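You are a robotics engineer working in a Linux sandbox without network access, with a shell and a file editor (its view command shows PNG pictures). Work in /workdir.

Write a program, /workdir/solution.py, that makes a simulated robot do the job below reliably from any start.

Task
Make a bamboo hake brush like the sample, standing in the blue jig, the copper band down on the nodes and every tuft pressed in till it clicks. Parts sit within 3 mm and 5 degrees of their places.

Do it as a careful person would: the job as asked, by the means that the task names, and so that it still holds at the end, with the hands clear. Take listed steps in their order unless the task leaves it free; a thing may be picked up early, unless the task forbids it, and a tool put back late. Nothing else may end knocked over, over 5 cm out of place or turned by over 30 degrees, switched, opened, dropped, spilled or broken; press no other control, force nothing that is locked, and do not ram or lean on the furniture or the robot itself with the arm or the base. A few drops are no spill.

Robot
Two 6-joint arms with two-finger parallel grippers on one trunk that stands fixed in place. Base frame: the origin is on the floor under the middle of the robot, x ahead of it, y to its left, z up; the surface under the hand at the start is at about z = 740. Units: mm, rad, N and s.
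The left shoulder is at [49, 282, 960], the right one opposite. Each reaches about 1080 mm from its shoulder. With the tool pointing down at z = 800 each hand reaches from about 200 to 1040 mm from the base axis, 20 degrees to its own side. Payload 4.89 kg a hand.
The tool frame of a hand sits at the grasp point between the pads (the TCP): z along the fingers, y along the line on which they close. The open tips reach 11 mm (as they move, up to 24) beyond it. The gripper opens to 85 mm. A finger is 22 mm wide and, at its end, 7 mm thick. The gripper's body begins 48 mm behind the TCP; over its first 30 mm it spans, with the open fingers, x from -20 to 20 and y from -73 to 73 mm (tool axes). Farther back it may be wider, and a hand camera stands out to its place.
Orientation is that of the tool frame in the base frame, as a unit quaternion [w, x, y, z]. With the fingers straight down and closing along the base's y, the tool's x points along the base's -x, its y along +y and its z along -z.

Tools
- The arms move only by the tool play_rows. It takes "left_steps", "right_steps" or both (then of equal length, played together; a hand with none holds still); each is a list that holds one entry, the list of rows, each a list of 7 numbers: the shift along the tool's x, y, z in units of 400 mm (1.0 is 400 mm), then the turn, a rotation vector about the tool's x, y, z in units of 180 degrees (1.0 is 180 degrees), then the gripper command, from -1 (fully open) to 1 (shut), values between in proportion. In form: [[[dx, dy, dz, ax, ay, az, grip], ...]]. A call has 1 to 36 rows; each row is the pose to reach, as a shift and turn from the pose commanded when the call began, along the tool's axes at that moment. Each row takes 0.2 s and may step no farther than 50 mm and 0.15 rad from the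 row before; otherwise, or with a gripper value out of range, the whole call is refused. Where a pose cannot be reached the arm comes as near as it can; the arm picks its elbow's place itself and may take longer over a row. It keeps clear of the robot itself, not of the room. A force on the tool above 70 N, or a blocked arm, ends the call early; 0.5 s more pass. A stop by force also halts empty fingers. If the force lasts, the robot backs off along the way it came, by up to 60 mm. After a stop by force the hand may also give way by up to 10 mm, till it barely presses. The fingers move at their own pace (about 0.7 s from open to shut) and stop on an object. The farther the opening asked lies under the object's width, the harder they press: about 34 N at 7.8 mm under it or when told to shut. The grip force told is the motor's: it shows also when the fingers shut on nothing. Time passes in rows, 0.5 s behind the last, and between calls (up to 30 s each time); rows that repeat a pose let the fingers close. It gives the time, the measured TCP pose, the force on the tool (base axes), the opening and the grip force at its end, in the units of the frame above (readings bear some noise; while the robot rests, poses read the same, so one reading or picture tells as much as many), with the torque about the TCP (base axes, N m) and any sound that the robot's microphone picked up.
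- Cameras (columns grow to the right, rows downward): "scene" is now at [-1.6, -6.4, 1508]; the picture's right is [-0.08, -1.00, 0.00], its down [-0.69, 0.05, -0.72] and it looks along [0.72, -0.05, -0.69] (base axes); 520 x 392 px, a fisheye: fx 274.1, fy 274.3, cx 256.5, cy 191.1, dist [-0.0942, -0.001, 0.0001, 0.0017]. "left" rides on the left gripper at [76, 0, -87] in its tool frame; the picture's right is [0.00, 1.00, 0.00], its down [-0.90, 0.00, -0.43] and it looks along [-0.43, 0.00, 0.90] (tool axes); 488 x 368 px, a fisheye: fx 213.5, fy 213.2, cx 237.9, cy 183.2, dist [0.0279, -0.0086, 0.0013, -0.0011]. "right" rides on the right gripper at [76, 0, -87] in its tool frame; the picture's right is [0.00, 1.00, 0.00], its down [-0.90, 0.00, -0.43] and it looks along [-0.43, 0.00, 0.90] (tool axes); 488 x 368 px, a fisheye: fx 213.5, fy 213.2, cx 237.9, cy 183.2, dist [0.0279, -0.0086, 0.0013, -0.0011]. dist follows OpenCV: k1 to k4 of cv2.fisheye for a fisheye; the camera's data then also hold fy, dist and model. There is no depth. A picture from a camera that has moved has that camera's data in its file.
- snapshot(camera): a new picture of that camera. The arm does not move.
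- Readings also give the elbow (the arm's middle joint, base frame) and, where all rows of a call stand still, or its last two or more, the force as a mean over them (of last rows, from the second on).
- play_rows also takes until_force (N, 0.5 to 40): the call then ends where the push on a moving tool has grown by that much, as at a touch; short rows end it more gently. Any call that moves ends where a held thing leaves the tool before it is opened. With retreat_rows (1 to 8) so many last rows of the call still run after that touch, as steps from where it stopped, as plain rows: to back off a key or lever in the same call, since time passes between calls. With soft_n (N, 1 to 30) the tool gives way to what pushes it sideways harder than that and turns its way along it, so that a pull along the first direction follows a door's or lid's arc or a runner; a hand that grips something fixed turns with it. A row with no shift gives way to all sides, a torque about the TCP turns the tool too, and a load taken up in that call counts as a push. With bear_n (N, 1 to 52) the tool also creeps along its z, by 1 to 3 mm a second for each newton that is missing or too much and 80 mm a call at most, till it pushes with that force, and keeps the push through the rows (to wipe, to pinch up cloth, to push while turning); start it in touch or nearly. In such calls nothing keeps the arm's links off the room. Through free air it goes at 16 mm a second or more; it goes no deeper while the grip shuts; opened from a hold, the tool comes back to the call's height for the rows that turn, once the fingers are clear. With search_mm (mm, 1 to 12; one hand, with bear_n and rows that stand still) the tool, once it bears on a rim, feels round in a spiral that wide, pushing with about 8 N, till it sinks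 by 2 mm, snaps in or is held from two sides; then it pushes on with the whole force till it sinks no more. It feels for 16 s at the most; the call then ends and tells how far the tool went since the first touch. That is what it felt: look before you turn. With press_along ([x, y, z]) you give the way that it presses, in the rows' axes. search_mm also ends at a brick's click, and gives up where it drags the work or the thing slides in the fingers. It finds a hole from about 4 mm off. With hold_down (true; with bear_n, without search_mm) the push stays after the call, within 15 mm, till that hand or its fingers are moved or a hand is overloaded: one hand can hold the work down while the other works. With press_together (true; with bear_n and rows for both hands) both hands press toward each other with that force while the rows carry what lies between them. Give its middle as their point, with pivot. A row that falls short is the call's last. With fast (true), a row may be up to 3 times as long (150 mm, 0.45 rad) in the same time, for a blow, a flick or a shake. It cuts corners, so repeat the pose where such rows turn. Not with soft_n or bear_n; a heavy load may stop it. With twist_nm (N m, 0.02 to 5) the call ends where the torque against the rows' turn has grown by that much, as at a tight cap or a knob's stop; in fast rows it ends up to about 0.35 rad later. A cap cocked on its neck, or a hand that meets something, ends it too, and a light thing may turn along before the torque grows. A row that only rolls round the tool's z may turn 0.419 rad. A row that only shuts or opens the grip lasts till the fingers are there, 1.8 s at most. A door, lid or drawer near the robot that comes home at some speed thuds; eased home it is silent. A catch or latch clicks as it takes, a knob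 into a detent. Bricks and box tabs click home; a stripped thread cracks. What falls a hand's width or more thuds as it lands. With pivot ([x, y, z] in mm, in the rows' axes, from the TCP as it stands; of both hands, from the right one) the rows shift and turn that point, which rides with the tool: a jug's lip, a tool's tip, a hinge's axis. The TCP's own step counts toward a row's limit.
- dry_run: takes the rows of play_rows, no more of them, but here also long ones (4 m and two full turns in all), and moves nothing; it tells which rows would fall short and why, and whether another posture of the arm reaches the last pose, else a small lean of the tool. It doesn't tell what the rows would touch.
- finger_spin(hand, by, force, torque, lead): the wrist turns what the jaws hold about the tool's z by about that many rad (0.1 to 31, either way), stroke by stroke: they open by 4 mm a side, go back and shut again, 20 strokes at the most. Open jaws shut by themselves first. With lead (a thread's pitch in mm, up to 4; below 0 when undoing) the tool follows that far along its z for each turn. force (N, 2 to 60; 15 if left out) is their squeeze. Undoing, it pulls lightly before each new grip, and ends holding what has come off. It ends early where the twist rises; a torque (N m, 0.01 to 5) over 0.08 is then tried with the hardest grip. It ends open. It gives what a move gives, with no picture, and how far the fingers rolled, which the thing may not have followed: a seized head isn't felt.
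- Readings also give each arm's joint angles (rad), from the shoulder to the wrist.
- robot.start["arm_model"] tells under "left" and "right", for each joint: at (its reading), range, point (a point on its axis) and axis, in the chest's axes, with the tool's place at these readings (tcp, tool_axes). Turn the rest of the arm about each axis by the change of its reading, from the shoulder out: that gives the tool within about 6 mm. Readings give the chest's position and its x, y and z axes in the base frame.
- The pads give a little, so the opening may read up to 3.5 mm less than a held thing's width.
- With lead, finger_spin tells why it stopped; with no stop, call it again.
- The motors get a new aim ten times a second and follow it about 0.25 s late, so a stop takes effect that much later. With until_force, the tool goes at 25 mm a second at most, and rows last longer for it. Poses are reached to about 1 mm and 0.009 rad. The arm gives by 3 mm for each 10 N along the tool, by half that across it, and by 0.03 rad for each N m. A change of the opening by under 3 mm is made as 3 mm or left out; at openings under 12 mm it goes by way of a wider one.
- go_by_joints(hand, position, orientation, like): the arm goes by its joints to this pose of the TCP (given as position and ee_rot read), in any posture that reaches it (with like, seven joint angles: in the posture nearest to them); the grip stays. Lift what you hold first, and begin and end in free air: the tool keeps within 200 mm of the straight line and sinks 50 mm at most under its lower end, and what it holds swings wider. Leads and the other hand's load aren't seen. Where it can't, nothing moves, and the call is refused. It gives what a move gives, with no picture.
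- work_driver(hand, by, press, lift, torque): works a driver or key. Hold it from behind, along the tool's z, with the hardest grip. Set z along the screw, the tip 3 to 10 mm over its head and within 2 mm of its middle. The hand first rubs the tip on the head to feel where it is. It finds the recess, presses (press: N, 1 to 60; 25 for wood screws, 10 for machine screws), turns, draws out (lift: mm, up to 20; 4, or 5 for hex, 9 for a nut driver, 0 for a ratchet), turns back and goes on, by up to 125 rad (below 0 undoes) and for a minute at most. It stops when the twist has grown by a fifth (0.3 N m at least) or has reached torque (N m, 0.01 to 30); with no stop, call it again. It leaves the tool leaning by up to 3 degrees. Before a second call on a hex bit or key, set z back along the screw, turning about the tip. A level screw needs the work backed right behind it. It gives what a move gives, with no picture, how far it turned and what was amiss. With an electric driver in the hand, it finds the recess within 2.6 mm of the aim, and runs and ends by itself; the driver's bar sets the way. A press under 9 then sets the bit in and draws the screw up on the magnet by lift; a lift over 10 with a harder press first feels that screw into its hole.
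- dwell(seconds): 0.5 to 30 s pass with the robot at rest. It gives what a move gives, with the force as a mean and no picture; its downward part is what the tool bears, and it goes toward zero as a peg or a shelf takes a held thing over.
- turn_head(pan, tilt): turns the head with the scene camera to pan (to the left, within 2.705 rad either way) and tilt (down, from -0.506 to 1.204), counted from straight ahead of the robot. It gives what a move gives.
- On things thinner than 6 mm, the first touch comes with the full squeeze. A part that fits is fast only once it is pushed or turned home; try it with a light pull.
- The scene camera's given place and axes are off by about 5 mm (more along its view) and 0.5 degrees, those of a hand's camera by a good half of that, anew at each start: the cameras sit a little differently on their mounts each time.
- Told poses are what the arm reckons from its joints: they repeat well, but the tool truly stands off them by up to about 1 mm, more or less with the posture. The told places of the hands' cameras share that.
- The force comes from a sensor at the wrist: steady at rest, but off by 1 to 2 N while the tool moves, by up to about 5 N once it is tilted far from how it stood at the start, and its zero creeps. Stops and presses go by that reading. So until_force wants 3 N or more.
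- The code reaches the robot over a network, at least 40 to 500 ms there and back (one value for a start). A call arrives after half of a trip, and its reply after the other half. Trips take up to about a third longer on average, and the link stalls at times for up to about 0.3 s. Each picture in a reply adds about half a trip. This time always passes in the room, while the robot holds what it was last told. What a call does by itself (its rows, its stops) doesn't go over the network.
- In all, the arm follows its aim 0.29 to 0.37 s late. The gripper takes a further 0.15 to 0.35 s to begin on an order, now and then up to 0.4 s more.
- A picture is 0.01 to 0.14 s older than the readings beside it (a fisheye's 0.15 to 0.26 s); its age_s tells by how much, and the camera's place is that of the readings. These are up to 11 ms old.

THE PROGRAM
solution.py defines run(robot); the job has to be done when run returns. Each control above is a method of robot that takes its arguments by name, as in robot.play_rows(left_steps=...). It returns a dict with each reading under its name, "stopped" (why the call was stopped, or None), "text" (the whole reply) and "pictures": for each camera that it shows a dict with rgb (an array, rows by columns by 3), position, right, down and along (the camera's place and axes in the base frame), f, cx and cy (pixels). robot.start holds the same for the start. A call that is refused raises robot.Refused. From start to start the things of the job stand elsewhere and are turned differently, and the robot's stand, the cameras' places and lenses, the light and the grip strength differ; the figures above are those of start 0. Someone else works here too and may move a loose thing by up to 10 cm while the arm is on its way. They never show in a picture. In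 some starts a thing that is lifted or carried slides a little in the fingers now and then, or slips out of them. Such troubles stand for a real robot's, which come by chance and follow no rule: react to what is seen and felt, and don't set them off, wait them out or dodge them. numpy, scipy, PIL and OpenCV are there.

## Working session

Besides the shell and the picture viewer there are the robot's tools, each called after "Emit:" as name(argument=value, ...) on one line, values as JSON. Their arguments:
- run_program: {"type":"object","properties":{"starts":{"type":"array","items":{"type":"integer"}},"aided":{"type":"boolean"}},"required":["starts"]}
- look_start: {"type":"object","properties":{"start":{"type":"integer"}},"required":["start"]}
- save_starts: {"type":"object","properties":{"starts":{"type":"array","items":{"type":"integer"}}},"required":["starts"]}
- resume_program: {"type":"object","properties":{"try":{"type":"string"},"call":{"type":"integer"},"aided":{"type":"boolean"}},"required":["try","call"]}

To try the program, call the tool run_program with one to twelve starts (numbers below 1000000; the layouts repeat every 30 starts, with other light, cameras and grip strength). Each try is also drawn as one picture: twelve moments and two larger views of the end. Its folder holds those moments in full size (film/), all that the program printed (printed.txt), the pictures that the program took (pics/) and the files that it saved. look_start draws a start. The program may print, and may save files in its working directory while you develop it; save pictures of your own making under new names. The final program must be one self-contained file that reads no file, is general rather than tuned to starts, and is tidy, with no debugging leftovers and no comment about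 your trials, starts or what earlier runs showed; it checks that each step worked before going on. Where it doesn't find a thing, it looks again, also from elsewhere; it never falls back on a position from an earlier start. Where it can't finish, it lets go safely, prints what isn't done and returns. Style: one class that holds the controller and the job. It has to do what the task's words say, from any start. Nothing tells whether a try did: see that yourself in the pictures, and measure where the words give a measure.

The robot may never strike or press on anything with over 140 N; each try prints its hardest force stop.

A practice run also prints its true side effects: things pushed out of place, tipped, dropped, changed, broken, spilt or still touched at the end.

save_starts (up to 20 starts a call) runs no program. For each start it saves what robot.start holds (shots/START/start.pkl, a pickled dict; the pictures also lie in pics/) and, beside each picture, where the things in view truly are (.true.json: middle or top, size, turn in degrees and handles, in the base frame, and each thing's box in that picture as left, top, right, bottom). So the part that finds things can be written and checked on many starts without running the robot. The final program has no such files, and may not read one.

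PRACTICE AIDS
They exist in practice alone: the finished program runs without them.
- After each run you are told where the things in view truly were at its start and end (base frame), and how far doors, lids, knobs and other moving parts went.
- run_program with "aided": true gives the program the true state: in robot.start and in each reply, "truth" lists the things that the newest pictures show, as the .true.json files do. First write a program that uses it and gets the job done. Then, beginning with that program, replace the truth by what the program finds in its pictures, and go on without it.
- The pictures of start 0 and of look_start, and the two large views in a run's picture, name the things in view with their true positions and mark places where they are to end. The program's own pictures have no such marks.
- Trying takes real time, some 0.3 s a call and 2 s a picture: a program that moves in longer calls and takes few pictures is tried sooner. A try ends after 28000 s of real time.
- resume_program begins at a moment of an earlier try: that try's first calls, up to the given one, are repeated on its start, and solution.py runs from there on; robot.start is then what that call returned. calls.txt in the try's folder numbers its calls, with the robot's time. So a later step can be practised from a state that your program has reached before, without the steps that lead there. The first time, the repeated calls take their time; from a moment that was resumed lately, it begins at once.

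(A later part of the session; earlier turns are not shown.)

Emit:
run_program(starts=[122,128,138,139,146,120,121,127,130,131,133,136])

```text
start 122: the program ran to its end; ended at 434 s after 212 calls; force stops 0; side effects: none; picture: runs/016_start122/film.png
truly, at the start (base frame, mm): walnut butt bar middle [669.0, 115.0, 763.0], turned -97.0 degrees; bamboo pipe middle [610.0, 275.0, 813.0], turned -90.0 degrees; bamboo pipe middle [610.0, 227.0, 813.0], turned -90.0 degrees; bamboo pipe middle [610.0, 179.0, 813.0], turned -90.0 degrees; bamboo pipe middle [610.0, 131.0, 813.0], turned -90.0 degrees; bamboo pipe middle [610.0, 83.0, 813.0], turned -90.0 degrees; copper band middle [778.0, -128.0, 756.0], turned -106.0 degrees; goat hair tuft middle [542.0, -95.0, 773.0], turned 13.0 degrees; goat hair tuft middle [577.0, -388.0, 773.0], turned 176.0 degrees; goat hair tuft middle [610.0, -309.0, 780.0], turned -90.0 degrees; goat hair tuft middle [608.0, -448.0, 773.0], turned 127.0 degrees; goat hair tuft middle [614.0, -491.0, 773.0], turned -144.0 degrees; bamboo sample brush middle [770.0, -370.0, 835.0], turned -90.0 degrees; iron brush jig middle [650.0, -65.0, 762.0], turned -90.0 degrees; brush parts board middle [650.0, -65.0, 758.0], turned -90.0 degrees; yellow painting smock middle [689.0, 532.0, 772.0], its own corners (two of the hem, then the upper outer ends) [[684.0, 611.0, 741.0], [694.0, 539.0, 741.0], [591.0, 483.0, 741.0], [766.0, 587.0, 741.0]], the middle of its top edge [667.0, 449.0, 745.0], 20% lying open
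truly, at the end (base frame, mm): walnut butt bar middle [651.0, -64.0, 777.0], turned -90.0 degrees; bamboo pipe middle [651.0, -32.0, 827.0], turned -90.0 degrees; bamboo pipe middle [651.0, -48.0, 827.0], turned -90.0 degrees; bamboo pipe middle [651.0, -81.0, 827.0], turned -89.0 degrees; bamboo pipe middle [651.0, -64.0, 827.0], turned -90.0 degrees; bamboo pipe middle [651.0, -97.0, 827.0], turned -90.0 degrees; copper band middle [651.0, -64.0, 846.0], turned -90.0 degrees; goat hair tuft middle [651.0, -32.0, 903.0], turned 13.0 degrees; goat hair tuft middle [651.0, -65.0, 903.0], turned 176.0 degrees; goat hair tuft middle [651.0, -48.0, 903.0], turned -90.0 degrees; goat hair tuft middle [651.0, -81.0, 903.0], turned 128.0 degrees; goat hair tuft middle [651.0, -97.0, 903.0], turned -144.0 degrees; yellow painting smock middle [689.0, 532.0, 772.0], its own corners (two of the hem, then the upper outer ends) [[684.0, 611.0, 741.0], [694.0, 539.0, 741.0], [591.0, 483.0, 741.0], [766.0, 587.0, 741.0]], the middle of its top edge [667.0, 449.0, 745.0], 20% lying open; bamboo sample brush middle [770.0, -370.0, 835.0], turned -90.0 degrees
The brush is made.

start 128: the program ran to its end; ended at 448 s after 206 calls; force stops 0; side effects: none; picture: runs/016_start128/film.png
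truly, at the start (base frame, mm): walnut butt bar middle [710.0, 115.0, 763.0], turned -19.0 degrees; bamboo pipe middle [610.0, 325.0, 813.0], turned -90.0 degrees; bamboo pipe middle [610.0, 277.0, 813.0], turned -90.0 degrees; bamboo pipe middle [610.0, 229.0, 813.0], turned -90.0 degrees; bamboo pipe middle [610.0, 181.0, 813.0], turned -90.0 degrees; bamboo pipe middle [610.0, 133.0, 813.0], turned -90.0 degrees; copper band middle [722.0, -210.0, 756.0], turned -118.0 degrees; goat hair tuft middle [563.0, -94.0, 773.0], turned 70.0 degrees; goat hair tuft middle [597.0, -107.0, 756.0], turned -176.0 degrees; goat hair tuft middle [610.0, -259.0, 780.0], turned -90.0 degrees; goat hair tuft middle [580.0, -372.0, 773.0], turned 30.0 degrees; goat hair tuft middle [612.0, -394.0, 773.0], turned 105.0 degrees; bamboo sample brush middle [770.0, -320.0, 835.0], turned -90.0 degrees; iron brush jig middle [650.0, -15.0, 762.0], turned -90.0 degrees; brush parts board middle [650.0, -15.0, 758.0], turned -90.0 degrees
truly, at the end (base frame, mm): walnut butt bar middle [649.0, -15.0, 777.0], turned -90.0 degrees; bamboo pipe middle [649.0, 17.0, 827.0], turned -89.0 degrees; bamboo pipe middle [649.0, 1.0, 827.0], turned -89.0 degrees; bamboo pipe middle [649.0, -15.0, 827.0], turned -90.0 degrees; bamboo pipe middle [649.0, -32.0, 827.0], turned -90.0 degrees; bamboo pipe middle [649.0, -48.0, 827.0], turned -90.0 degrees; copper band middle [649.0, -15.0, 846.0], turned -90.0 degrees; goat hair tuft middle [649.0, 17.0, 903.0], turned 71.0 degrees; goat hair tuft middle [649.0, 1.0, 903.0], turned -143.0 degrees; goat hair tuft middle [649.0, -15.0, 903.0], turned -90.0 degrees; goat hair tuft middle [649.0, -32.0, 903.0], turned 15.0 degrees; goat hair tuft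 middle [649.0, -48.0, 903.0], turned 105.0 degrees; yellow painting smock middle [689.0, 582.0, 772.0], its own corners (two of the hem, then the upper outer ends) [[684.0, 661.0, 741.0], [694.0, 589.0, 741.0], [591.0, 533.0, 741.0], [766.0, 637.0, 741.0]], the middle of its top edge [667.0, 499.0, 745.0], 20% lying open; bamboo sample brush middle [770.0, -320.0, 835.0], turned -90.0 degrees
The brush is made.

start 138: the program ran to its end; ended at 461 s after 205 calls; force stops 0; side effects: none; picture: runs/016_start138/film.png
truly, at the start (base frame, mm): walnut butt bar middle [761.0, 67.0, 763.0], turned -97.0 degrees; bamboo pipe middle [610.0, 325.0, 813.0], turned -90.0 degrees; bamboo pipe middle [610.0, 277.0, 813.0], turned -90.0 degrees; bamboo pipe middle [610.0, 229.0, 813.0], turned -90.0 degrees; bamboo pipe middle [610.0, 181.0, 813.0], turned -90.0 degrees; bamboo pipe middle [610.0, 133.0, 813.0], turned -90.0 degrees; copper band middle [682.0, -218.0, 756.0], turned -37.0 degrees; goat hair tuft middle [562.0, -67.0, 773.0], turned -50.0 degrees; goat hair tuft middle [610.0, -211.0, 780.0], turned -90.0 degrees; goat hair tuft middle [591.0, -107.0, 756.0], turned 176.0 degrees; goat hair tuft middle [577.0, -403.0, 773.0], turned -79.0 degrees; goat hair tuft middle [610.0, -355.0, 780.0], turned -90.0 degrees; yellow painting smock middle [689.0, 582.0, 772.0], its own corners (two of the hem, then the upper outer ends) [[684.0, 661.0, 741.0], [694.0, 589.0, 741.0], [591.0, 533.0, 741.0], [766.0, 637.0, 741.0]], the middle of its top edge [667.0, 499.0, 745.0], 20% lying open; bamboo sample brush middle [770.0, -320.0, 835.0], turned -90.0 degrees; iron brush jig middle [650.0, -15.0, 762.0], turned -90.0 degrees; brush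 parts board middle [650.0, -15.0, 758.0], turned -90.0 degrees
truly, at the end (base frame, mm): walnut butt bar middle [650.0, -15.0, 777.0], turned -90.0 degrees; bamboo pipe middle [650.0, 17.0, 827.0], turned -89.0 degrees; bamboo pipe middle [650.0, 1.0, 827.0], turned -90.0 degrees; bamboo pipe middle [650.0, -16.0, 827.0], turned -90.0 degrees; bamboo pipe middle [650.0, -32.0, 827.0], turned -90.0 degrees; bamboo pipe middle [650.0, -49.0, 827.0], turned -89.0 degrees; copper band middle [649.0, -16.0, 846.0], turned -90.0 degrees; goat hair tuft middle [650.0, 17.0, 903.0], turned -19.0 degrees; goat hair tuft middle [650.0, -16.0, 903.0], turned -90.0 degrees; goat hair tuft middle [650.0, 1.0, 903.0], turned -156.0 degrees; goat hair tuft middle [650.0, -49.0, 903.0], turned -78.0 degrees; goat hair tuft middle [650.0, -32.0, 903.0], turned -90.0 degrees; yellow painting smock middle [689.0, 582.0, 772.0], its own corners (two of the hem, then the upper outer ends) [[684.0, 661.0, 741.0], [694.0, 589.0, 741.0], [591.0, 533.0, 741.0], [766.0, 637.0, 741.0]], the middle of its top edge [667.0, 499.0, 745.0], 20% lying open; bamboo sample brush middle [770.0, -320.0, 835.0], turned -90.0 degrees
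The brush is made.

start 139: the program ran to its end; ended at 459 s after 222 calls; force stops 0; side effects: none; picture: runs/016_start139/film.png
truly, at the start (base frame, mm): walnut butt bar middle [779.0, 130.0, 763.0], turned -84.0 degrees; bamboo pipe middle [710.0, 325.0, 813.0], turned -90.0 degrees; bamboo pipe middle [710.0, 277.0, 813.0], turned -90.0 degrees; bamboo pipe middle [710.0, 229.0, 813.0], turned -90.0 degrees; bamboo pipe middle [710.0, 181.0, 813.0], turned -90.0 degrees; bamboo pipe middle [710.0, 133.0, 813.0], turned -90.0 degrees; copper band middle [870.0, 114.0, 756.0], turned -90.0 degrees; goat hair tuft middle [645.0, -74.0, 773.0], turned -166.0 degrees; goat hair tuft middle [710.0, -211.0, 780.0], turned -90.0 degrees; goat hair tuft middle [681.0, -78.0, 773.0], turned 48.0 degrees; goat hair tuft middle [710.0, -427.0, 773.0], turned 71.0 degrees; goat hair tuft middle [710.0, -355.0, 780.0], turned -90.0 degrees; iron brush jig middle [750.0, -15.0, 762.0], turned -90.0 degrees; brush parts board middle [750.0, -15.0, 758.0], turned -90.0 degrees
truly, at the end (base frame, mm): walnut butt bar middle [750.0, -15.0, 777.0], turned -90.0 degrees; bamboo pipe middle [749.0, 18.0, 827.0], turned -87.0 degrees; bamboo pipe middle [749.0, 2.0, 827.0], turned -90.0 degrees; bamboo pipe middle [750.0, -15.0, 827.0], turned -89.0 degrees; bamboo pipe middle [750.0, -31.0, 827.0], turned -89.0 degrees; bamboo pipe middle [750.0, -47.0, 827.0], turned -88.0 degrees; copper band middle [749.0, -14.0, 846.0], turned -89.0 degrees; goat hair tuft middle [749.0, 2.0, 903.0], turned -165.0 degrees; goat hair tuft middle [750.0, -15.0, 903.0], turned -90.0 degrees; goat hair tuft middle [749.0, 18.0, 903.0], turned 96.0 degrees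; goat hair tuft middle [750.0, -46.0, 903.0], turned 74.0 degrees; goat hair tuft middle [750.0, -31.0, 903.0], turned -90.0 degrees
Trouble: the part slipped out of the fingers.
Trouble: the bar has slid in the fingers and needs a new grip.
The brush is made.

start 146: the program ran to its end; ended at 503 s after 228 calls; force stops 0; side effects: none; picture: runs/016_start146/film.png
truly, at the start (base frame, mm): walnut butt bar middle [848.0, 139.0, 763.0], turned -111.0 degrees; bamboo pipe middle [660.0, 275.0, 813.0], turned -90.0 degrees; bamboo pipe middle [660.0, 227.0, 813.0], turned -90.0 degrees; bamboo pipe middle [660.0, 179.0, 813.0], turned -90.0 degrees; bamboo pipe middle [660.0, 131.0, 813.0], turned -90.0 degrees; bamboo pipe middle [660.0, 83.0, 813.0], turned -90.0 degrees; copper band middle [815.0, -207.0, 756.0], turned 4.0 degrees; goat hair tuft middle [596.0, -90.0, 773.0], turned -97.0 degrees; goat hair tuft middle [637.0, -104.0, 756.0], turned 15.0 degrees; goat hair tuft middle [594.0, -152.0, 773.0], turned 28.0 degrees; goat hair tuft middle [626.0, -429.0, 773.0], turned 114.0 degrees; goat hair tuft middle [655.0, -157.0, 756.0], turned 13.0 degrees; iron brush jig middle [700.0, -65.0, 762.0], turned -90.0 degrees; bamboo sample brush middle [820.0, -370.0, 835.0], turned -90.0 degrees; brush parts board middle [700.0, -65.0, 758.0], turned -90.0 degrees
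truly, at the end (base frame, mm): walnut butt bar middle [700.0, -65.0, 777.0], turned -90.0 degrees; bamboo pipe middle [699.0, -33.0, 827.0], turned -91.0 degrees; bamboo pipe middle [699.0, -49.0, 827.0], turned -90.0 degrees; bamboo pipe middle [699.0, -65.0, 827.0], turned -90.0 degrees; bamboo pipe middle [699.0, -82.0, 827.0], turned -90.0 degrees; bamboo pipe middle [700.0, -98.0, 827.0], turned -90.0 degrees; copper band middle [699.0, -65.0, 846.0], turned 90.0 degrees; goat hair tuft middle [699.0, -33.0, 903.0], turned -98.0 degrees; goat hair tuft middle [699.0, -49.0, 903.0], turned -165.0 degrees; goat hair tuft middle [699.0, -65.0, 903.0], turned 28.0 degrees; goat hair tuft middle [700.0, -98.0, 903.0], turned 104.0 degrees; goat hair tuft middle [699.0, -82.0, 903.0], turned 118.0 degrees; yellow painting smock middle [739.0, 532.0, 772.0], its own corners (two of the hem, then the upper outer ends) [[734.0, 611.0, 741.0], [744.0, 539.0, 741.0], [641.0, 483.0, 741.0], [816.0, 587.0, 741.0]], the middle of its top edge [717.0, 449.0, 745.0], 20% lying open
The brush is made.

start 120: the program ran to its end; ended at 531 s after 241 calls; force stops 0; side effects: none; picture: runs/016_start120/film.png
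truly, at the start (base frame, mm): walnut butt bar middle [794.0, -99.0, 763.0], turned -153.0 degrees; bamboo pipe middle [610.0, 325.0, 813.0], turned -90.0 degrees; bamboo pipe middle [610.0, 277.0, 813.0], turned -90.0 degrees; bamboo pipe middle [610.0, 229.0, 813.0], turned -90.0 degrees; bamboo pipe middle [610.0, 181.0, 813.0], turned -90.0 degrees; bamboo pipe middle [610.0, 133.0, 813.0], turned -90.0 degrees; copper band middle [714.0, -192.0, 756.0], turned -139.0 degrees; goat hair tuft middle [570.0, -348.0, 773.0], turned 123.0 degrees; goat hair tuft middle [527.0, -37.0, 773.0], turned -169.0 degrees; goat hair tuft middle [523.0, -74.0, 773.0], turned -157.0 degrees; goat hair tuft middle [606.0, -409.0, 756.0], turned -10.0 degrees; goat hair tuft middle [587.0, -419.0, 773.0], turned 93.0 degrees; bamboo sample brush middle [770.0, -320.0, 835.0], turned -90.0 degrees; iron brush jig middle [650.0, -15.0, 762.0], turned -90.0 degrees; brush parts board middle [650.0, -15.0, 758.0], turned -90.0 degrees; yellow painting smock middle [689.0, 582.0, 772.0], its own corners (two of the hem, then the upper outer ends) [[684.0, 661.0, 741.0], [694.0, 589.0, 741.0], [591.0, 533.0, 741.0], [766.0, 637.0, 741.0]], the middle of its top edge [667.0, 499.0, 745.0], 20% lying open
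truly, at the end (base frame, mm): walnut butt bar middle [650.0, -14.0, 777.0], turned 90.0 degrees; bamboo pipe middle [649.0, 18.0, 827.0], turned -90.0 degrees; bamboo pipe middle [649.0, 2.0, 827.0], turned -91.0 degrees; bamboo pipe middle [649.0, -14.0, 827.0], turned -89.0 degrees; bamboo pipe middle [649.0, -31.0, 827.0], turned -90.0 degrees; bamboo pipe middle [650.0, -47.0, 827.0], turned -90.0 degrees; copper band middle [649.0, -15.0, 846.0], turned -90.0 degrees; goat hair tuft middle [650.0, -31.0, 903.0], turned 120.0 degrees; goat hair tuft middle [649.0, 18.0, 903.0], turned -166.0 degrees; goat hair tuft middle [649.0, 2.0, 903.0], turned -159.0 degrees; goat hair tuft middle [650.0, -46.0, 903.0], turned 59.0 degrees; goat hair tuft middle [649.0, -15.0, 903.0], turned 94.0 degrees; yellow painting smock middle [689.0, 582.0, 772.0], its own corners (two of the hem, then the upper outer ends) [[684.0, 661.0, 741.0], [694.0, 589.0, 741.0], [591.0, 533.0, 741.0], [766.0, 637.0, 741.0]], the middle of its top edge [667.0, 499.0, 745.0], 20% lying open; bamboo sample brush middle [770.0, -320.0, 835.0], turned -90.0 degrees
Trouble: the part slipped out of the fingers.
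The brush is made.

start 121: the program ran to its end; ended at 405 s after 184 calls; force stops 0; side effects: none; picture: runs/016_start121/film.png
truly, at the start (base frame, mm): walnut butt bar middle [808.0, 49.0, 763.0], turned -170.0 degrees; bamboo pipe middle [610.0, 375.0, 813.0], turned -90.0 degrees; bamboo pipe middle [610.0, 327.0, 813.0], turned -90.0 degrees; bamboo pipe middle [610.0, 279.0, 813.0], turned -90.0 degrees; bamboo pipe middle [610.0, 231.0, 813.0], turned -90.0 degrees; bamboo pipe middle [610.0, 183.0, 813.0], turned -90.0 degrees; copper band middle [793.0, 184.0, 756.0], turned -54.0 degrees; goat hair tuft middle [610.0, -113.0, 780.0], turned -90.0 degrees; goat hair tuft middle [575.0, -363.0, 773.0], turned -109.0 degrees; goat hair tuft middle [582.0, -302.0, 773.0], turned 180.0 degrees; goat hair tuft middle [611.0, -372.0, 773.0], turned -142.0 degrees; goat hair tuft middle [610.0, -305.0, 780.0], turned -90.0 degrees; bamboo sample brush middle [770.0, -270.0, 835.0], turned -90.0 degrees; iron brush jig middle [650.0, 35.0, 762.0], turned -90.0 degrees; brush parts board middle [650.0, 35.0, 758.0], turned -90.0 degrees; yellow painting smock middle [689.0, 632.0, 772.0], its own corners (two of the hem, then the upper outer ends) [[684.0, 711.0, 741.0], [694.0, 639.0, 741.0], [591.0, 583.0, 741.0], [766.0, 687.0, 741.0]], the middle of its top edge [667.0, 549.0, 745.0], 20% lying open
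truly, at the end (base frame, mm): walnut butt bar middle [650.0, 34.0, 777.0], turned -90.0 degrees; bamboo pipe middle [649.0, 67.0, 827.0], turned -90.0 degrees; bamboo pipe middle [650.0, 51.0, 827.0], turned -90.0 degrees; bamboo pipe middle [650.0, 34.0, 827.0], turned -90.0 degrees; bamboo pipe middle [650.0, 18.0, 827.0], turned -88.0 degrees; bamboo pipe middle [650.0, 1.0, 827.0], turned -88.0 degrees; copper band middle [649.0, 34.0, 846.0], turned -89.0 degrees; goat hair tuft middle [649.0, 67.0, 903.0], turned -90.0 degrees; goat hair tuft middle [650.0, 18.0, 903.0], turned -137.0 degrees; goat hair tuft middle [650.0, 34.0, 903.0], turned 179.0 degrees; goat hair tuft middle [650.0, 2.0, 903.0], turned -140.0 degrees; goat hair tuft middle [649.0, 51.0, 903.0], turned -15.0 degrees; yellow painting smock middle [689.0, 632.0, 772.0], its own corners (two of the hem, then the upper outer ends) [[684.0, 711.0, 741.0], [694.0, 639.0, 741.0], [591.0, 583.0, 741.0], [766.0, 687.0, 741.0]], the middle of its top edge [667.0, 549.0, 745.0], 20% lying open
The brush is made.

start 127: the program ran to its end; ended at 437 s after 199 calls; force stops 0; side effects: none; picture: runs/016_start127/film.png
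truly, at the start (base frame, mm): walnut butt bar middle [863.0, 107.0, 763.0], turned 119.0 degrees; bamboo pipe middle [710.0, 375.0, 813.0], turned -90.0 degrees; bamboo pipe middle [710.0, 327.0, 813.0], turned -90.0 degrees; bamboo pipe middle [710.0, 279.0, 813.0], turned -90.0 degrees; bamboo pipe middle [710.0, 231.0, 813.0], turned -90.0 degrees; bamboo pipe middle [710.0, 183.0, 813.0], turned -90.0 degrees; copper band middle [855.0, -91.0, 756.0], turned -160.0 degrees; goat hair tuft middle [710.0, -113.0, 780.0], turned -90.0 degrees; goat hair tuft middle [710.0, -161.0, 780.0], turned -90.0 degrees; goat hair tuft middle [697.0, -347.0, 773.0], turned 88.0 degrees; goat hair tuft middle [675.0, -383.0, 773.0], turned 105.0 degrees; goat hair tuft middle [657.0, -309.0, 756.0], turned -94.0 degrees; bamboo sample brush middle [870.0, -270.0, 835.0], turned -90.0 degrees; iron brush jig middle [750.0, 35.0, 762.0], turned -90.0 degrees; brush parts board middle [750.0, 35.0, 758.0], turned -90.0 degrees
truly, at the end (base frame, mm): walnut butt bar middle [750.0, 35.0, 777.0], turned 90.0 degrees; bamboo pipe middle [749.0, 69.0, 827.0], turned -90.0 degrees; bamboo pipe middle [749.0, 52.0, 827.0], turned -89.0 degrees; bamboo pipe middle [750.0, 35.0, 827.0], turned -90.0 degrees; bamboo pipe middle [750.0, 19.0, 827.0], turned -89.0 degrees; bamboo pipe middle [751.0, 2.0, 827.0], turned -89.0 degrees; copper band middle [750.0, 35.0, 846.0], turned -89.0 degrees; goat hair tuft middle [748.0, 69.0, 903.0], turned -90.0 degrees; goat hair tuft middle [749.0, 52.0, 903.0], turned -89.0 degrees; goat hair tuft middle [750.0, 19.0, 903.0], turned 63.0 degrees; goat hair tuft middle [751.0, 2.0, 903.0], turned 104.0 degrees; goat hair tuft middle [750.0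, 35.0, 903.0], turned -151.0 degrees
The brush is made.

start 130: the program ran to its end; ended at 417 s after 196 calls; force stops 0; side effects: none; picture: runs/016_start130/film.png
truly, at the start (base frame, mm): walnut butt bar middle [798.0, -72.0, 763.0], turned 114.0 degrees; bamboo pipe middle [610.0, 325.0, 813.0], turned -90.0 degrees; bamboo pipe middle [610.0, 277.0, 813.0], turned -90.0 degrees; bamboo pipe middle [610.0, 229.0, 813.0], turned -90.0 degrees; bamboo pipe middle [610.0, 181.0, 813.0], turned -90.0 degrees; bamboo pipe middle [610.0, 133.0, 813.0], turned -90.0 degrees; copper band middle [781.0, 61.0, 756.0], turned 23.0 degrees; goat hair tuft middle [573.0, -387.0, 773.0], turned -115.0 degrees; goat hair tuft middle [576.0, -96.0, 773.0], turned 166.0 degrees; goat hair tuft middle [610.0, -259.0, 780.0], turned -90.0 degrees; goat hair tuft middle [591.0, -425.0, 773.0], turned -1.0 degrees; goat hair tuft middle [574.0, -329.0, 773.0], turned -75.0 degrees; bamboo sample brush middle [770.0, -320.0, 835.0], turned -90.0 degrees; iron brush jig middle [650.0, -15.0, 762.0], turned -90.0 degrees; brush parts board middle [650.0, -15.0, 758.0], turned -90.0 degrees
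truly, at the end (base frame, mm): walnut butt bar middle [649.0, -16.0, 777.0], turned 90.0 degrees; bamboo pipe middle [649.0, 17.0, 827.0], turned -90.0 degrees; bamboo pipe middle [649.0, 1.0, 827.0], turned -90.0 degrees; bamboo pipe middle [649.0, -16.0, 827.0], turned -90.0 degrees; bamboo pipe middle [649.0, -32.0, 827.0], turned -89.0 degrees; bamboo pipe middle [649.0, -49.0, 827.0], turned -110.0 degrees; copper band middle [649.0, -16.0, 846.0], turned 91.0 degrees; goat hair tuft middle [650.0, -32.0, 903.0], turned -114.0 degrees; goat hair tuft middle [649.0, 17.0, 903.0], turned 165.0 degrees; goat hair tuft middle [649.0, 1.0, 903.0], turned -90.0 degrees; goat hair tuft middle [650.0, -49.0, 903.0], turned -1.0 degrees; goat hair tuft middle [649.0, -16.0, 903.0], turned -75.0 degrees; yellow painting smock middle [689.0, 582.0, 772.0], its own corners (two of the hem, then the upper outer ends) [[684.0, 661.0, 741.0], [694.0, 589.0, 741.0], [591.0, 533.0, 741.0], [766.0, 637.0, 741.0]], the middle of its top edge [667.0, 499.0, 745.0], 20% lying open; bamboo sample brush middle [770.0, -320.0, 835.0], turned -90.0 degrees
Trouble: the part slipped out of the fingers.
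The brush is made.

start 131: the program ran to its end; ended at 474 s after 190 calls; force stops 0; side effects: none; picture: runs/016_start131/film.png
truly, at the start (base frame, mm): walnut butt bar middle [792.0, 189.0, 763.0], turned 61.0 degrees; bamboo pipe middle [610.0, 325.0, 813.0], turned -90.0 degrees; bamboo pipe middle [610.0, 277.0, 813.0], turned -90.0 degrees; bamboo pipe middle [610.0, 229.0, 813.0], turned -90.0 degrees; bamboo pipe middle [610.0, 181.0, 813.0], turned -90.0 degrees; bamboo pipe middle [610.0, 133.0, 813.0], turned -90.0 degrees; copper band middle [801.0, -40.0, 756.0], turned 78.0 degrees; goat hair tuft middle [610.0, -163.0, 780.0], turned -90.0 degrees; goat hair tuft middle [571.0, -377.0, 773.0], turned -138.0 degrees; goat hair tuft middle [610.0, -259.0, 780.0], turned -90.0 degrees; goat hair tuft middle [595.0, -429.0, 773.0], turned 121.0 degrees; goat hair tuft middle [610.0, -123.0, 773.0], turned -90.0 degrees; bamboo sample brush middle [770.0, -320.0, 835.0], turned -90.0 degrees; iron brush jig middle [650.0, -15.0, 762.0], turned -90.0 degrees; brush parts board middle [650.0, -15.0, 758.0], turned -90.0 degrees; yellow painting smock middle [689.0, 582.0, 772.0], its own corners (two of the hem, then the upper outer ends) [[684.0, 661.0, 741.0], [694.0, 589.0, 741.0], [591.0, 533.0, 741.0], [766.0, 637.0, 741.0]], the middle of its top edge [667.0, 499.0, 745.0], 20% lying open
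truly, at the end (base frame, mm): walnut butt bar middle [650.0, -15.0, 777.0], turned 90.0 degrees; bamboo pipe middle [649.0, 17.0, 827.0], turned -90.0 degrees; bamboo pipe middle [649.0, 1.0, 827.0], turned -90.0 degrees; bamboo pipe middle [649.0, -15.0, 827.0], turned -90.0 degrees; bamboo pipe middle [649.0, -32.0, 827.0], turned -89.0 degrees; bamboo pipe middle [649.0, -48.0, 827.0], turned -89.0 degrees; copper band middle [649.0, -15.0, 846.0], turned 90.0 degrees; goat hair tuft middle [649.0, 1.0, 903.0], turned -90.0 degrees; goat hair tuft middle [649.0, -32.0, 903.0], turned -135.0 degrees; goat hair tuft middle [649.0, -15.0, 903.0], turned -90.0 degrees; goat hair tuft middle [649.0, -48.0, 903.0], turned 121.0 degrees; goat hair tuft middle [649.0, 17.0, 903.0], turned -91.0 degrees; yellow painting smock middle [689.0, 582.0, 772.0], its own corners (two of the hem, then the upper outer ends) [[684.0, 661.0, 741.0], [694.0, 589.0, 741.0], [591.0, 533.0, 741.0], [766.0, 637.0, 741.0]], the middle of its top edge [667.0, 499.0, 745.0], 20% lying open; bamboo sample brush middle [770.0, -320.0, 835.0], turned -90.0 degrees
The brush is made.

start 133: the program ran to its end; ended at 375 s after 185 calls; force stops 0; side effects: none; picture: runs/016_start133/film.png
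truly, at the start (base frame, mm): walnut butt bar middle [762.0, 190.0, 763.0], turned -50.0 degrees; bamboo pipe middle [660.0, 325.0, 813.0], turned -90.0 degrees; bamboo pipe middle [660.0, 277.0, 813.0], turned -90.0 degrees; bamboo pipe middle [660.0, 229.0, 813.0], turned -90.0 degrees; bamboo pipe middle [660.0, 181.0, 813.0], turned -90.0 degrees; bamboo pipe middle [660.0, 133.0, 813.0], turned -90.0 degrees; copper band middle [850.0, -118.0, 756.0], turned -177.0 degrees; goat hair tuft middle [658.0, -443.0, 773.0], turned -47.0 degrees; goat hair tuft middle [593.0, -61.0, 773.0], turned -162.0 degrees; goat hair tuft middle [660.0, -259.0, 780.0], turned -90.0 degrees; goat hair tuft middle [650.0, -127.0, 773.0], turned -17.0 degrees; goat hair tuft middle [634.0, -392.0, 773.0], turned -69.0 degrees; bamboo sample brush middle [820.0, -320.0, 835.0], turned -90.0 degrees; iron brush jig middle [700.0, -15.0, 762.0], turned -90.0 degrees; brush parts board middle [700.0, -15.0, 758.0], turned -90.0 degrees; yellow painting smock middle [739.0, 582.0, 772.0], its own corners (two of the hem, then the upper outer ends) [[734.0, 661.0, 741.0], [744.0, 589.0, 741.0], [641.0, 533.0, 741.0], [816.0, 637.0, 741.0]], the middle of its top edge [717.0, 499.0, 745.0], 20% lying open
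truly, at the end (base frame, mm): walnut butt bar middle [700.0, -14.0, 777.0], turned -90.0 degrees; bamboo pipe middle [700.0, 19.0, 827.0], turned -90.0 degrees; bamboo pipe middle [700.0, 2.0, 827.0], turned -89.0 degrees; bamboo pipe middle [700.0, -15.0, 827.0], turned -90.0 degrees; bamboo pipe middle [699.0, -31.0, 827.0], turned -91.0 degrees; bamboo pipe middle [699.0, -47.0, 827.0], turned -89.0 degrees; copper band middle [699.0, -14.0, 846.0], turned -91.0 degrees; goat hair tuft middle [699.0, -47.0, 903.0], turned -46.0 degrees; goat hair tuft middle [700.0, 19.0, 903.0], turned -162.0 degrees; goat hair tuft middle [700.0, -15.0, 903.0], turned -90.0 degrees; goat hair tuft middle [700.0, 2.0, 903.0], turned -16.0 degrees; goat hair tuft middle [700.0, -31.0, 903.0], turned -72.0 degrees; yellow painting smock middle [739.0, 582.0, 772.0], its own corners (two of the hem, then the upper outer ends) [[734.0, 661.0, 741.0], [744.0, 589.0, 741.0], [641.0, 533.0, 741.0], [816.0, 637.0, 741.0]], the middle of its top edge [717.0, 499.0, 745.0], 20% lying open
The brush is made.

start 136: the program ran to its end; ended at 382 s after 184 calls; force stops 0; side effects: none; picture: runs/016_start136/film.png
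truly, at the start (base frame, mm): walnut butt bar middle [792.0, 2.0, 763.0], turned 38.0 degrees; bamboo pipe middle [610.0, 375.0, 813.0], turned -90.0 degrees; bamboo pipe middle [610.0, 327.0, 813.0], turned -90.0 degrees; bamboo pipe middle [610.0, 279.0, 813.0], turned -90.0 degrees; bamboo pipe middle [610.0, 231.0, 813.0], turned -90.0 degrees; bamboo pipe middle [610.0, 183.0, 813.0], turned -90.0 degrees; copper band middle [743.0, 184.0, 756.0], turned -109.0 degrees; goat hair tuft middle [612.0, -63.0, 773.0], turned -49.0 degrees; goat hair tuft middle [573.0, -45.0, 773.0], turned -119.0 degrees; goat hair tuft middle [511.0, -44.0, 773.0], turned 155.0 degrees; goat hair tuft middle [575.0, -375.0, 773.0], turned 44.0 degrees; goat hair tuft middle [610.0, -305.0, 780.0], turned -90.0 degrees; bamboo sample brush middle [770.0, -270.0, 835.0], turned -90.0 degrees; iron brush jig middle [650.0, 35.0, 762.0], turned -90.0 degrees; brush parts board middle [650.0, 35.0, 758.0], turned -90.0 degrees
truly, at the end (base frame, mm): walnut butt bar middle [650.0, 35.0, 777.0], turned 90.0 degrees; bamboo pipe middle [650.0, 67.0, 827.0], turned -90.0 degrees; bamboo pipe middle [650.0, 51.0, 827.0], turned -90.0 degrees; bamboo pipe middle [650.0, 35.0, 827.0], turned -90.0 degrees; bamboo pipe middle [650.0, 18.0, 827.0], turned -90.0 degrees; bamboo pipe middle [650.0, 1.0, 827.0], turned -90.0 degrees; copper band middle [650.0, 34.0, 846.0], turned -90.0 degrees; goat hair tuft middle [650.0, 51.0, 903.0], turned -49.0 degrees; goat hair tuft middle [650.0, 67.0, 903.0], turned -119.0 degrees; goat hair tuft middle [650.0, 35.0, 903.0], turned 156.0 degrees; goat hair tuft middle [650.0, 1.0, 903.0], turned 44.0 degrees; goat hair tuft middle [650.0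, 18.0, 903.0], turned -90.0 degrees; yellow painting smock middle [689.0, 632.0, 772.0], its own corners (two of the hem, then the upper outer ends) [[684.0, 711.0, 741.0], [694.0, 639.0, 741.0], [591.0, 583.0, 741.0], [766.0, 687.0, 741.0]], the middle of its top edge [667.0, 549.0, 745.0], 20% lying open
The brush is made.
```

```bash
cd /workdir; for s in 139 120 130; do echo "== $s"; grep -v "^         \|measure" runs/016_start$s/log.txt | grep -B3 -A9 "^Trouble" | cut -c1-170; done; grep -c "SLID" runs/016*/log.txt | tr '\n' ' '; grep -h "stock" runs/016*/log.txt | cut -c1-100; for s in 131 121; do grep -c "touch 4" runs/016_start$s/log.txt; done
```

```text
== 139
  74.5 #35 stock True views [1, 5, 6, 7, 11, 12, 13] cpu 6.3
  74.5 #35 CHOOSE bar [ 29.65 144.93  14.  ] z[0. 0. 1.] y95.0 left head -85 pitch 35 open 40.0 to [100. 210.  14.] z[-0. -0.  1.] y45.0 head -135 pitch 35 cpu 0.0
  96.3 #42   picked True w 24.0 27.7 
Trouble: the part slipped out of the fingers.
 109.0 #48 stock True views [16, 17] cpu 0.9
 109.0 #48 CHOOSE bar [ 30.11 144.22  14.  ] z[0. 0. 1.] y96.2 left head -84 pitch 20 open 40.0 to [100. 210.  14.] z[-0. -0.  1.] y45.0 head -135 pitch 20 cpu 0.0
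 113.9 #50   picked False w 45.2 0.0 
 113.9 #50 CHOOSE bar [ 78.4  196.48  14.  ] z[0. 0. 1.] y97.2 left head -83 pitch -0 open 40.0 final cpu 0.0
 124.2 #56   picked True w 24.0 27.7 
 127.3 #58   held 21 SLID shift [2.74 0.03 5.86] turn [ 0.   10.59  0.  ] w 24.0 
 130.3 #60   held 22 SLID shift [-1.4  -0.01 20.66] turn [ -0.   -16.04   0.  ] w 24.0 
 133.5 #62   held 23 SLID shift [10.25 -0.01  2.15] turn [ 0.   16.03  0.  ] w 24.0 
Trouble: the bar has slid in the fingers and needs a new grip.
 137.0 #64   held 24 SLID shift [-0.13 -0.   -0.01] turn [ 0. -0.  0.] w 24.0 
 141.6 #65     touch 3 False tool [100.33  -1.57  61.1 ] F [-0.3  0.3 -0.4] 
 144.4 #67   let go [100.2   -0.22   5.16] z[ 0. -0.  1.] y89.7  real 267
 144.4 #67 CHOOSE bar [100.2   -0.22  14.  ] z[0. 0. 1.] y90.0 right head -90 pitch -0 open 40.0 final cpu 0.0
 153.9 #70   picked False w 45.2 0.0 
 153.9 #70 CHOOSE bar [100.21   5.97  14.  ] z[0. 0. 1.] y90.0 right head -90 pitch -0 open 40.0 final cpu 0.0
 162.4 #76   picked True w 24.0 27.7 
 165.2 #78   held 28  shift [-0.1   0.13  0.05] turn [ 0.    0.02 -0.  ] w 24.0 
 169.8 #79     touch 4 True tool [-0.09  0.1   0.15] F [0.  0.5 1.3] 
== 120
 130.8 #57   let go [ -20.34 -419.85   26.55] z[-0. -0.  1.] y-134.8  real 246
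 130.8 #57 CHOOSE bar [144.3  -83.74  14.  ] z[0. 0. 1.] y-152.5 right head 28 pitch -0 open 40.0 final cpu 0.0
 146.7 #63   picked True w 24.1 40.6 
Trouble: the part slipped out of the fingers.
 161.0 #69 stock True views [22, 23] cpu 0.3
 161.0 #69 CHOOSE bar [ 86.62 -46.05  12.  ] z[ 1.   -0.09  0.  ] y85.0 right head -95 pitch -45 open 44.0 to [120. -35.  46.] z[-0.71 -0.71  0.  ] y22.5 head 135 pitch 4
 178.4 #76   picked True w 28.1 40.7 
 188.2 #79   held 26  shift [-0.61 -0.15  0.  ] turn [0.   0.13 0.  ] w 28.1 
 192.1 #80     touch 3 True tool [102.06 -17.63  55.6 ] F [ 2.3  -0.81 -0.5 ] 
 194.9 #82   let go [119.42 -34.87  45.58] z[-0.71 -0.71  0.  ] y86.0  real 346
 194.9 #82 CHOOSE bar [119.42 -34.87  46.  ] z[-0.71 -0.71  0.  ] y22.5 right head 45 pitch -60 open 40.0 to [120.   0.  14.] z[-0.  0.  1.] y-45.0 head -45 pitch 30 cpu 
 207.8 #88   picked True w 24.1 40.5 
 214.0 #90   held 29  shift [-0.54  0.09 -0.07] turn [-0.    0.04  0.  ] w 24.1 
== 130
  77.5 #36 stock True views [1, 5, 6, 7, 11, 12, 13] cpu 5.6
  77.5 #36 CHOOSE bar [146.77 -56.5   14.  ] z[0. 0. 1.] y113.8 right head -66 pitch -0 open 40.0 final cpu 0.0
  94.1 #42   picked True w 24.1 36.1 
Trouble: the part slipped out of the fingers.
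 102.9 #47 stock True views [16, 17] cpu 0.5
 102.9 #47 CHOOSE bar [146.37 -59.33  14.  ] z[0. 0. 1.] y115.0 right head -65 pitch -0 open 40.0 final cpu 0.0
 113.3 #53   picked True w 24.1 36.0 
 116.3 #55   held 20  shift [-0.51  0.67  0.02] turn [0.   0.03 0.  ] w 24.1 
 121.1 #56     touch 4 True tool [-0.1  -0.06 -0.22] F [ 0.1 -0.1  1.2] 
 123.9 #58   let go [ 0.5  -0.14 27.78] z[ 0. -0.  1.] y90.0  real 230
 126.9 #60 CHOOSE pipe [-39. 148.  64.] z[0. 0. 1.] y90.0 left head -90 pitch -0 open 28.8 final cpu 0.2
 142.4 #67   picked True w 12.9 36.0 
 145.4 #69   held 24  shift [-0.02 -0.25  0.01] turn [ 0.   -0.02 -0.  ] w 12.9 
runs/016_start120/log.txt:0 runs/016_start121/log.txt:0 runs/016_start122/log.txt:0 runs/016_start127/log.txt:0 runs/016_start128/log.txt:0 runs/016_start130/log.txt:0 runs/016_start131/log.txt:0 runs/016_start133/log.txt:0 runs/016_start136/log.txt:0 runs/016_start138/log.txt:0 runs/016_start139/log.txt:4 runs/016_start146/log.txt:0   76.0 #34 stock True views [1, 5, 6, 7, 11, 12, 13] cpu 5.2
 161.0 #69 stock True views [22, 23] cpu 0.3
  78.7 #35 stock True views [1, 5, 6, 7, 11, 12, 13] cpu 3.7
  74.7 #35 stock True views [1, 5, 6, 7, 11, 12, 13] cpu 5.1
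  80.2 #36 stock True views [1, 5, 6, 7, 11, 12, 13] cpu 4.6
  75.0 #34 stock True views [1, 5, 6, 7, 11, 12, 13] cpu 5.6
  77.5 #36 stock True views [1, 5, 6, 7, 11, 12, 13] cpu 5.6
 102.9 #47 stock True views [16, 17] cpu 0.5
  89.5 #35 stock True views [1, 5, 6, 7, 11, 12, 13] cpu 3.6
  73.8 #35 stock True views [1, 5, 6, 7, 11, 12, 13] cpu 5.9
  75.0 #36 stock True views [1, 5, 6, 7, 11, 12, 13] cpu 5.5
  79.7 #35 stock True views [1, 5, 6, 7, 11, 12, 13] cpu 4.3
  74.5 #35 stock True views [1, 5, 6, 7, 11, 12, 13] cpu 6.3
 109.0 #48 stock True views [16, 17] cpu 0.9
  76.6 #35 stock True views [1, 5, 6, 7, 11, 12, 13] cpu 5.5
13
12
```

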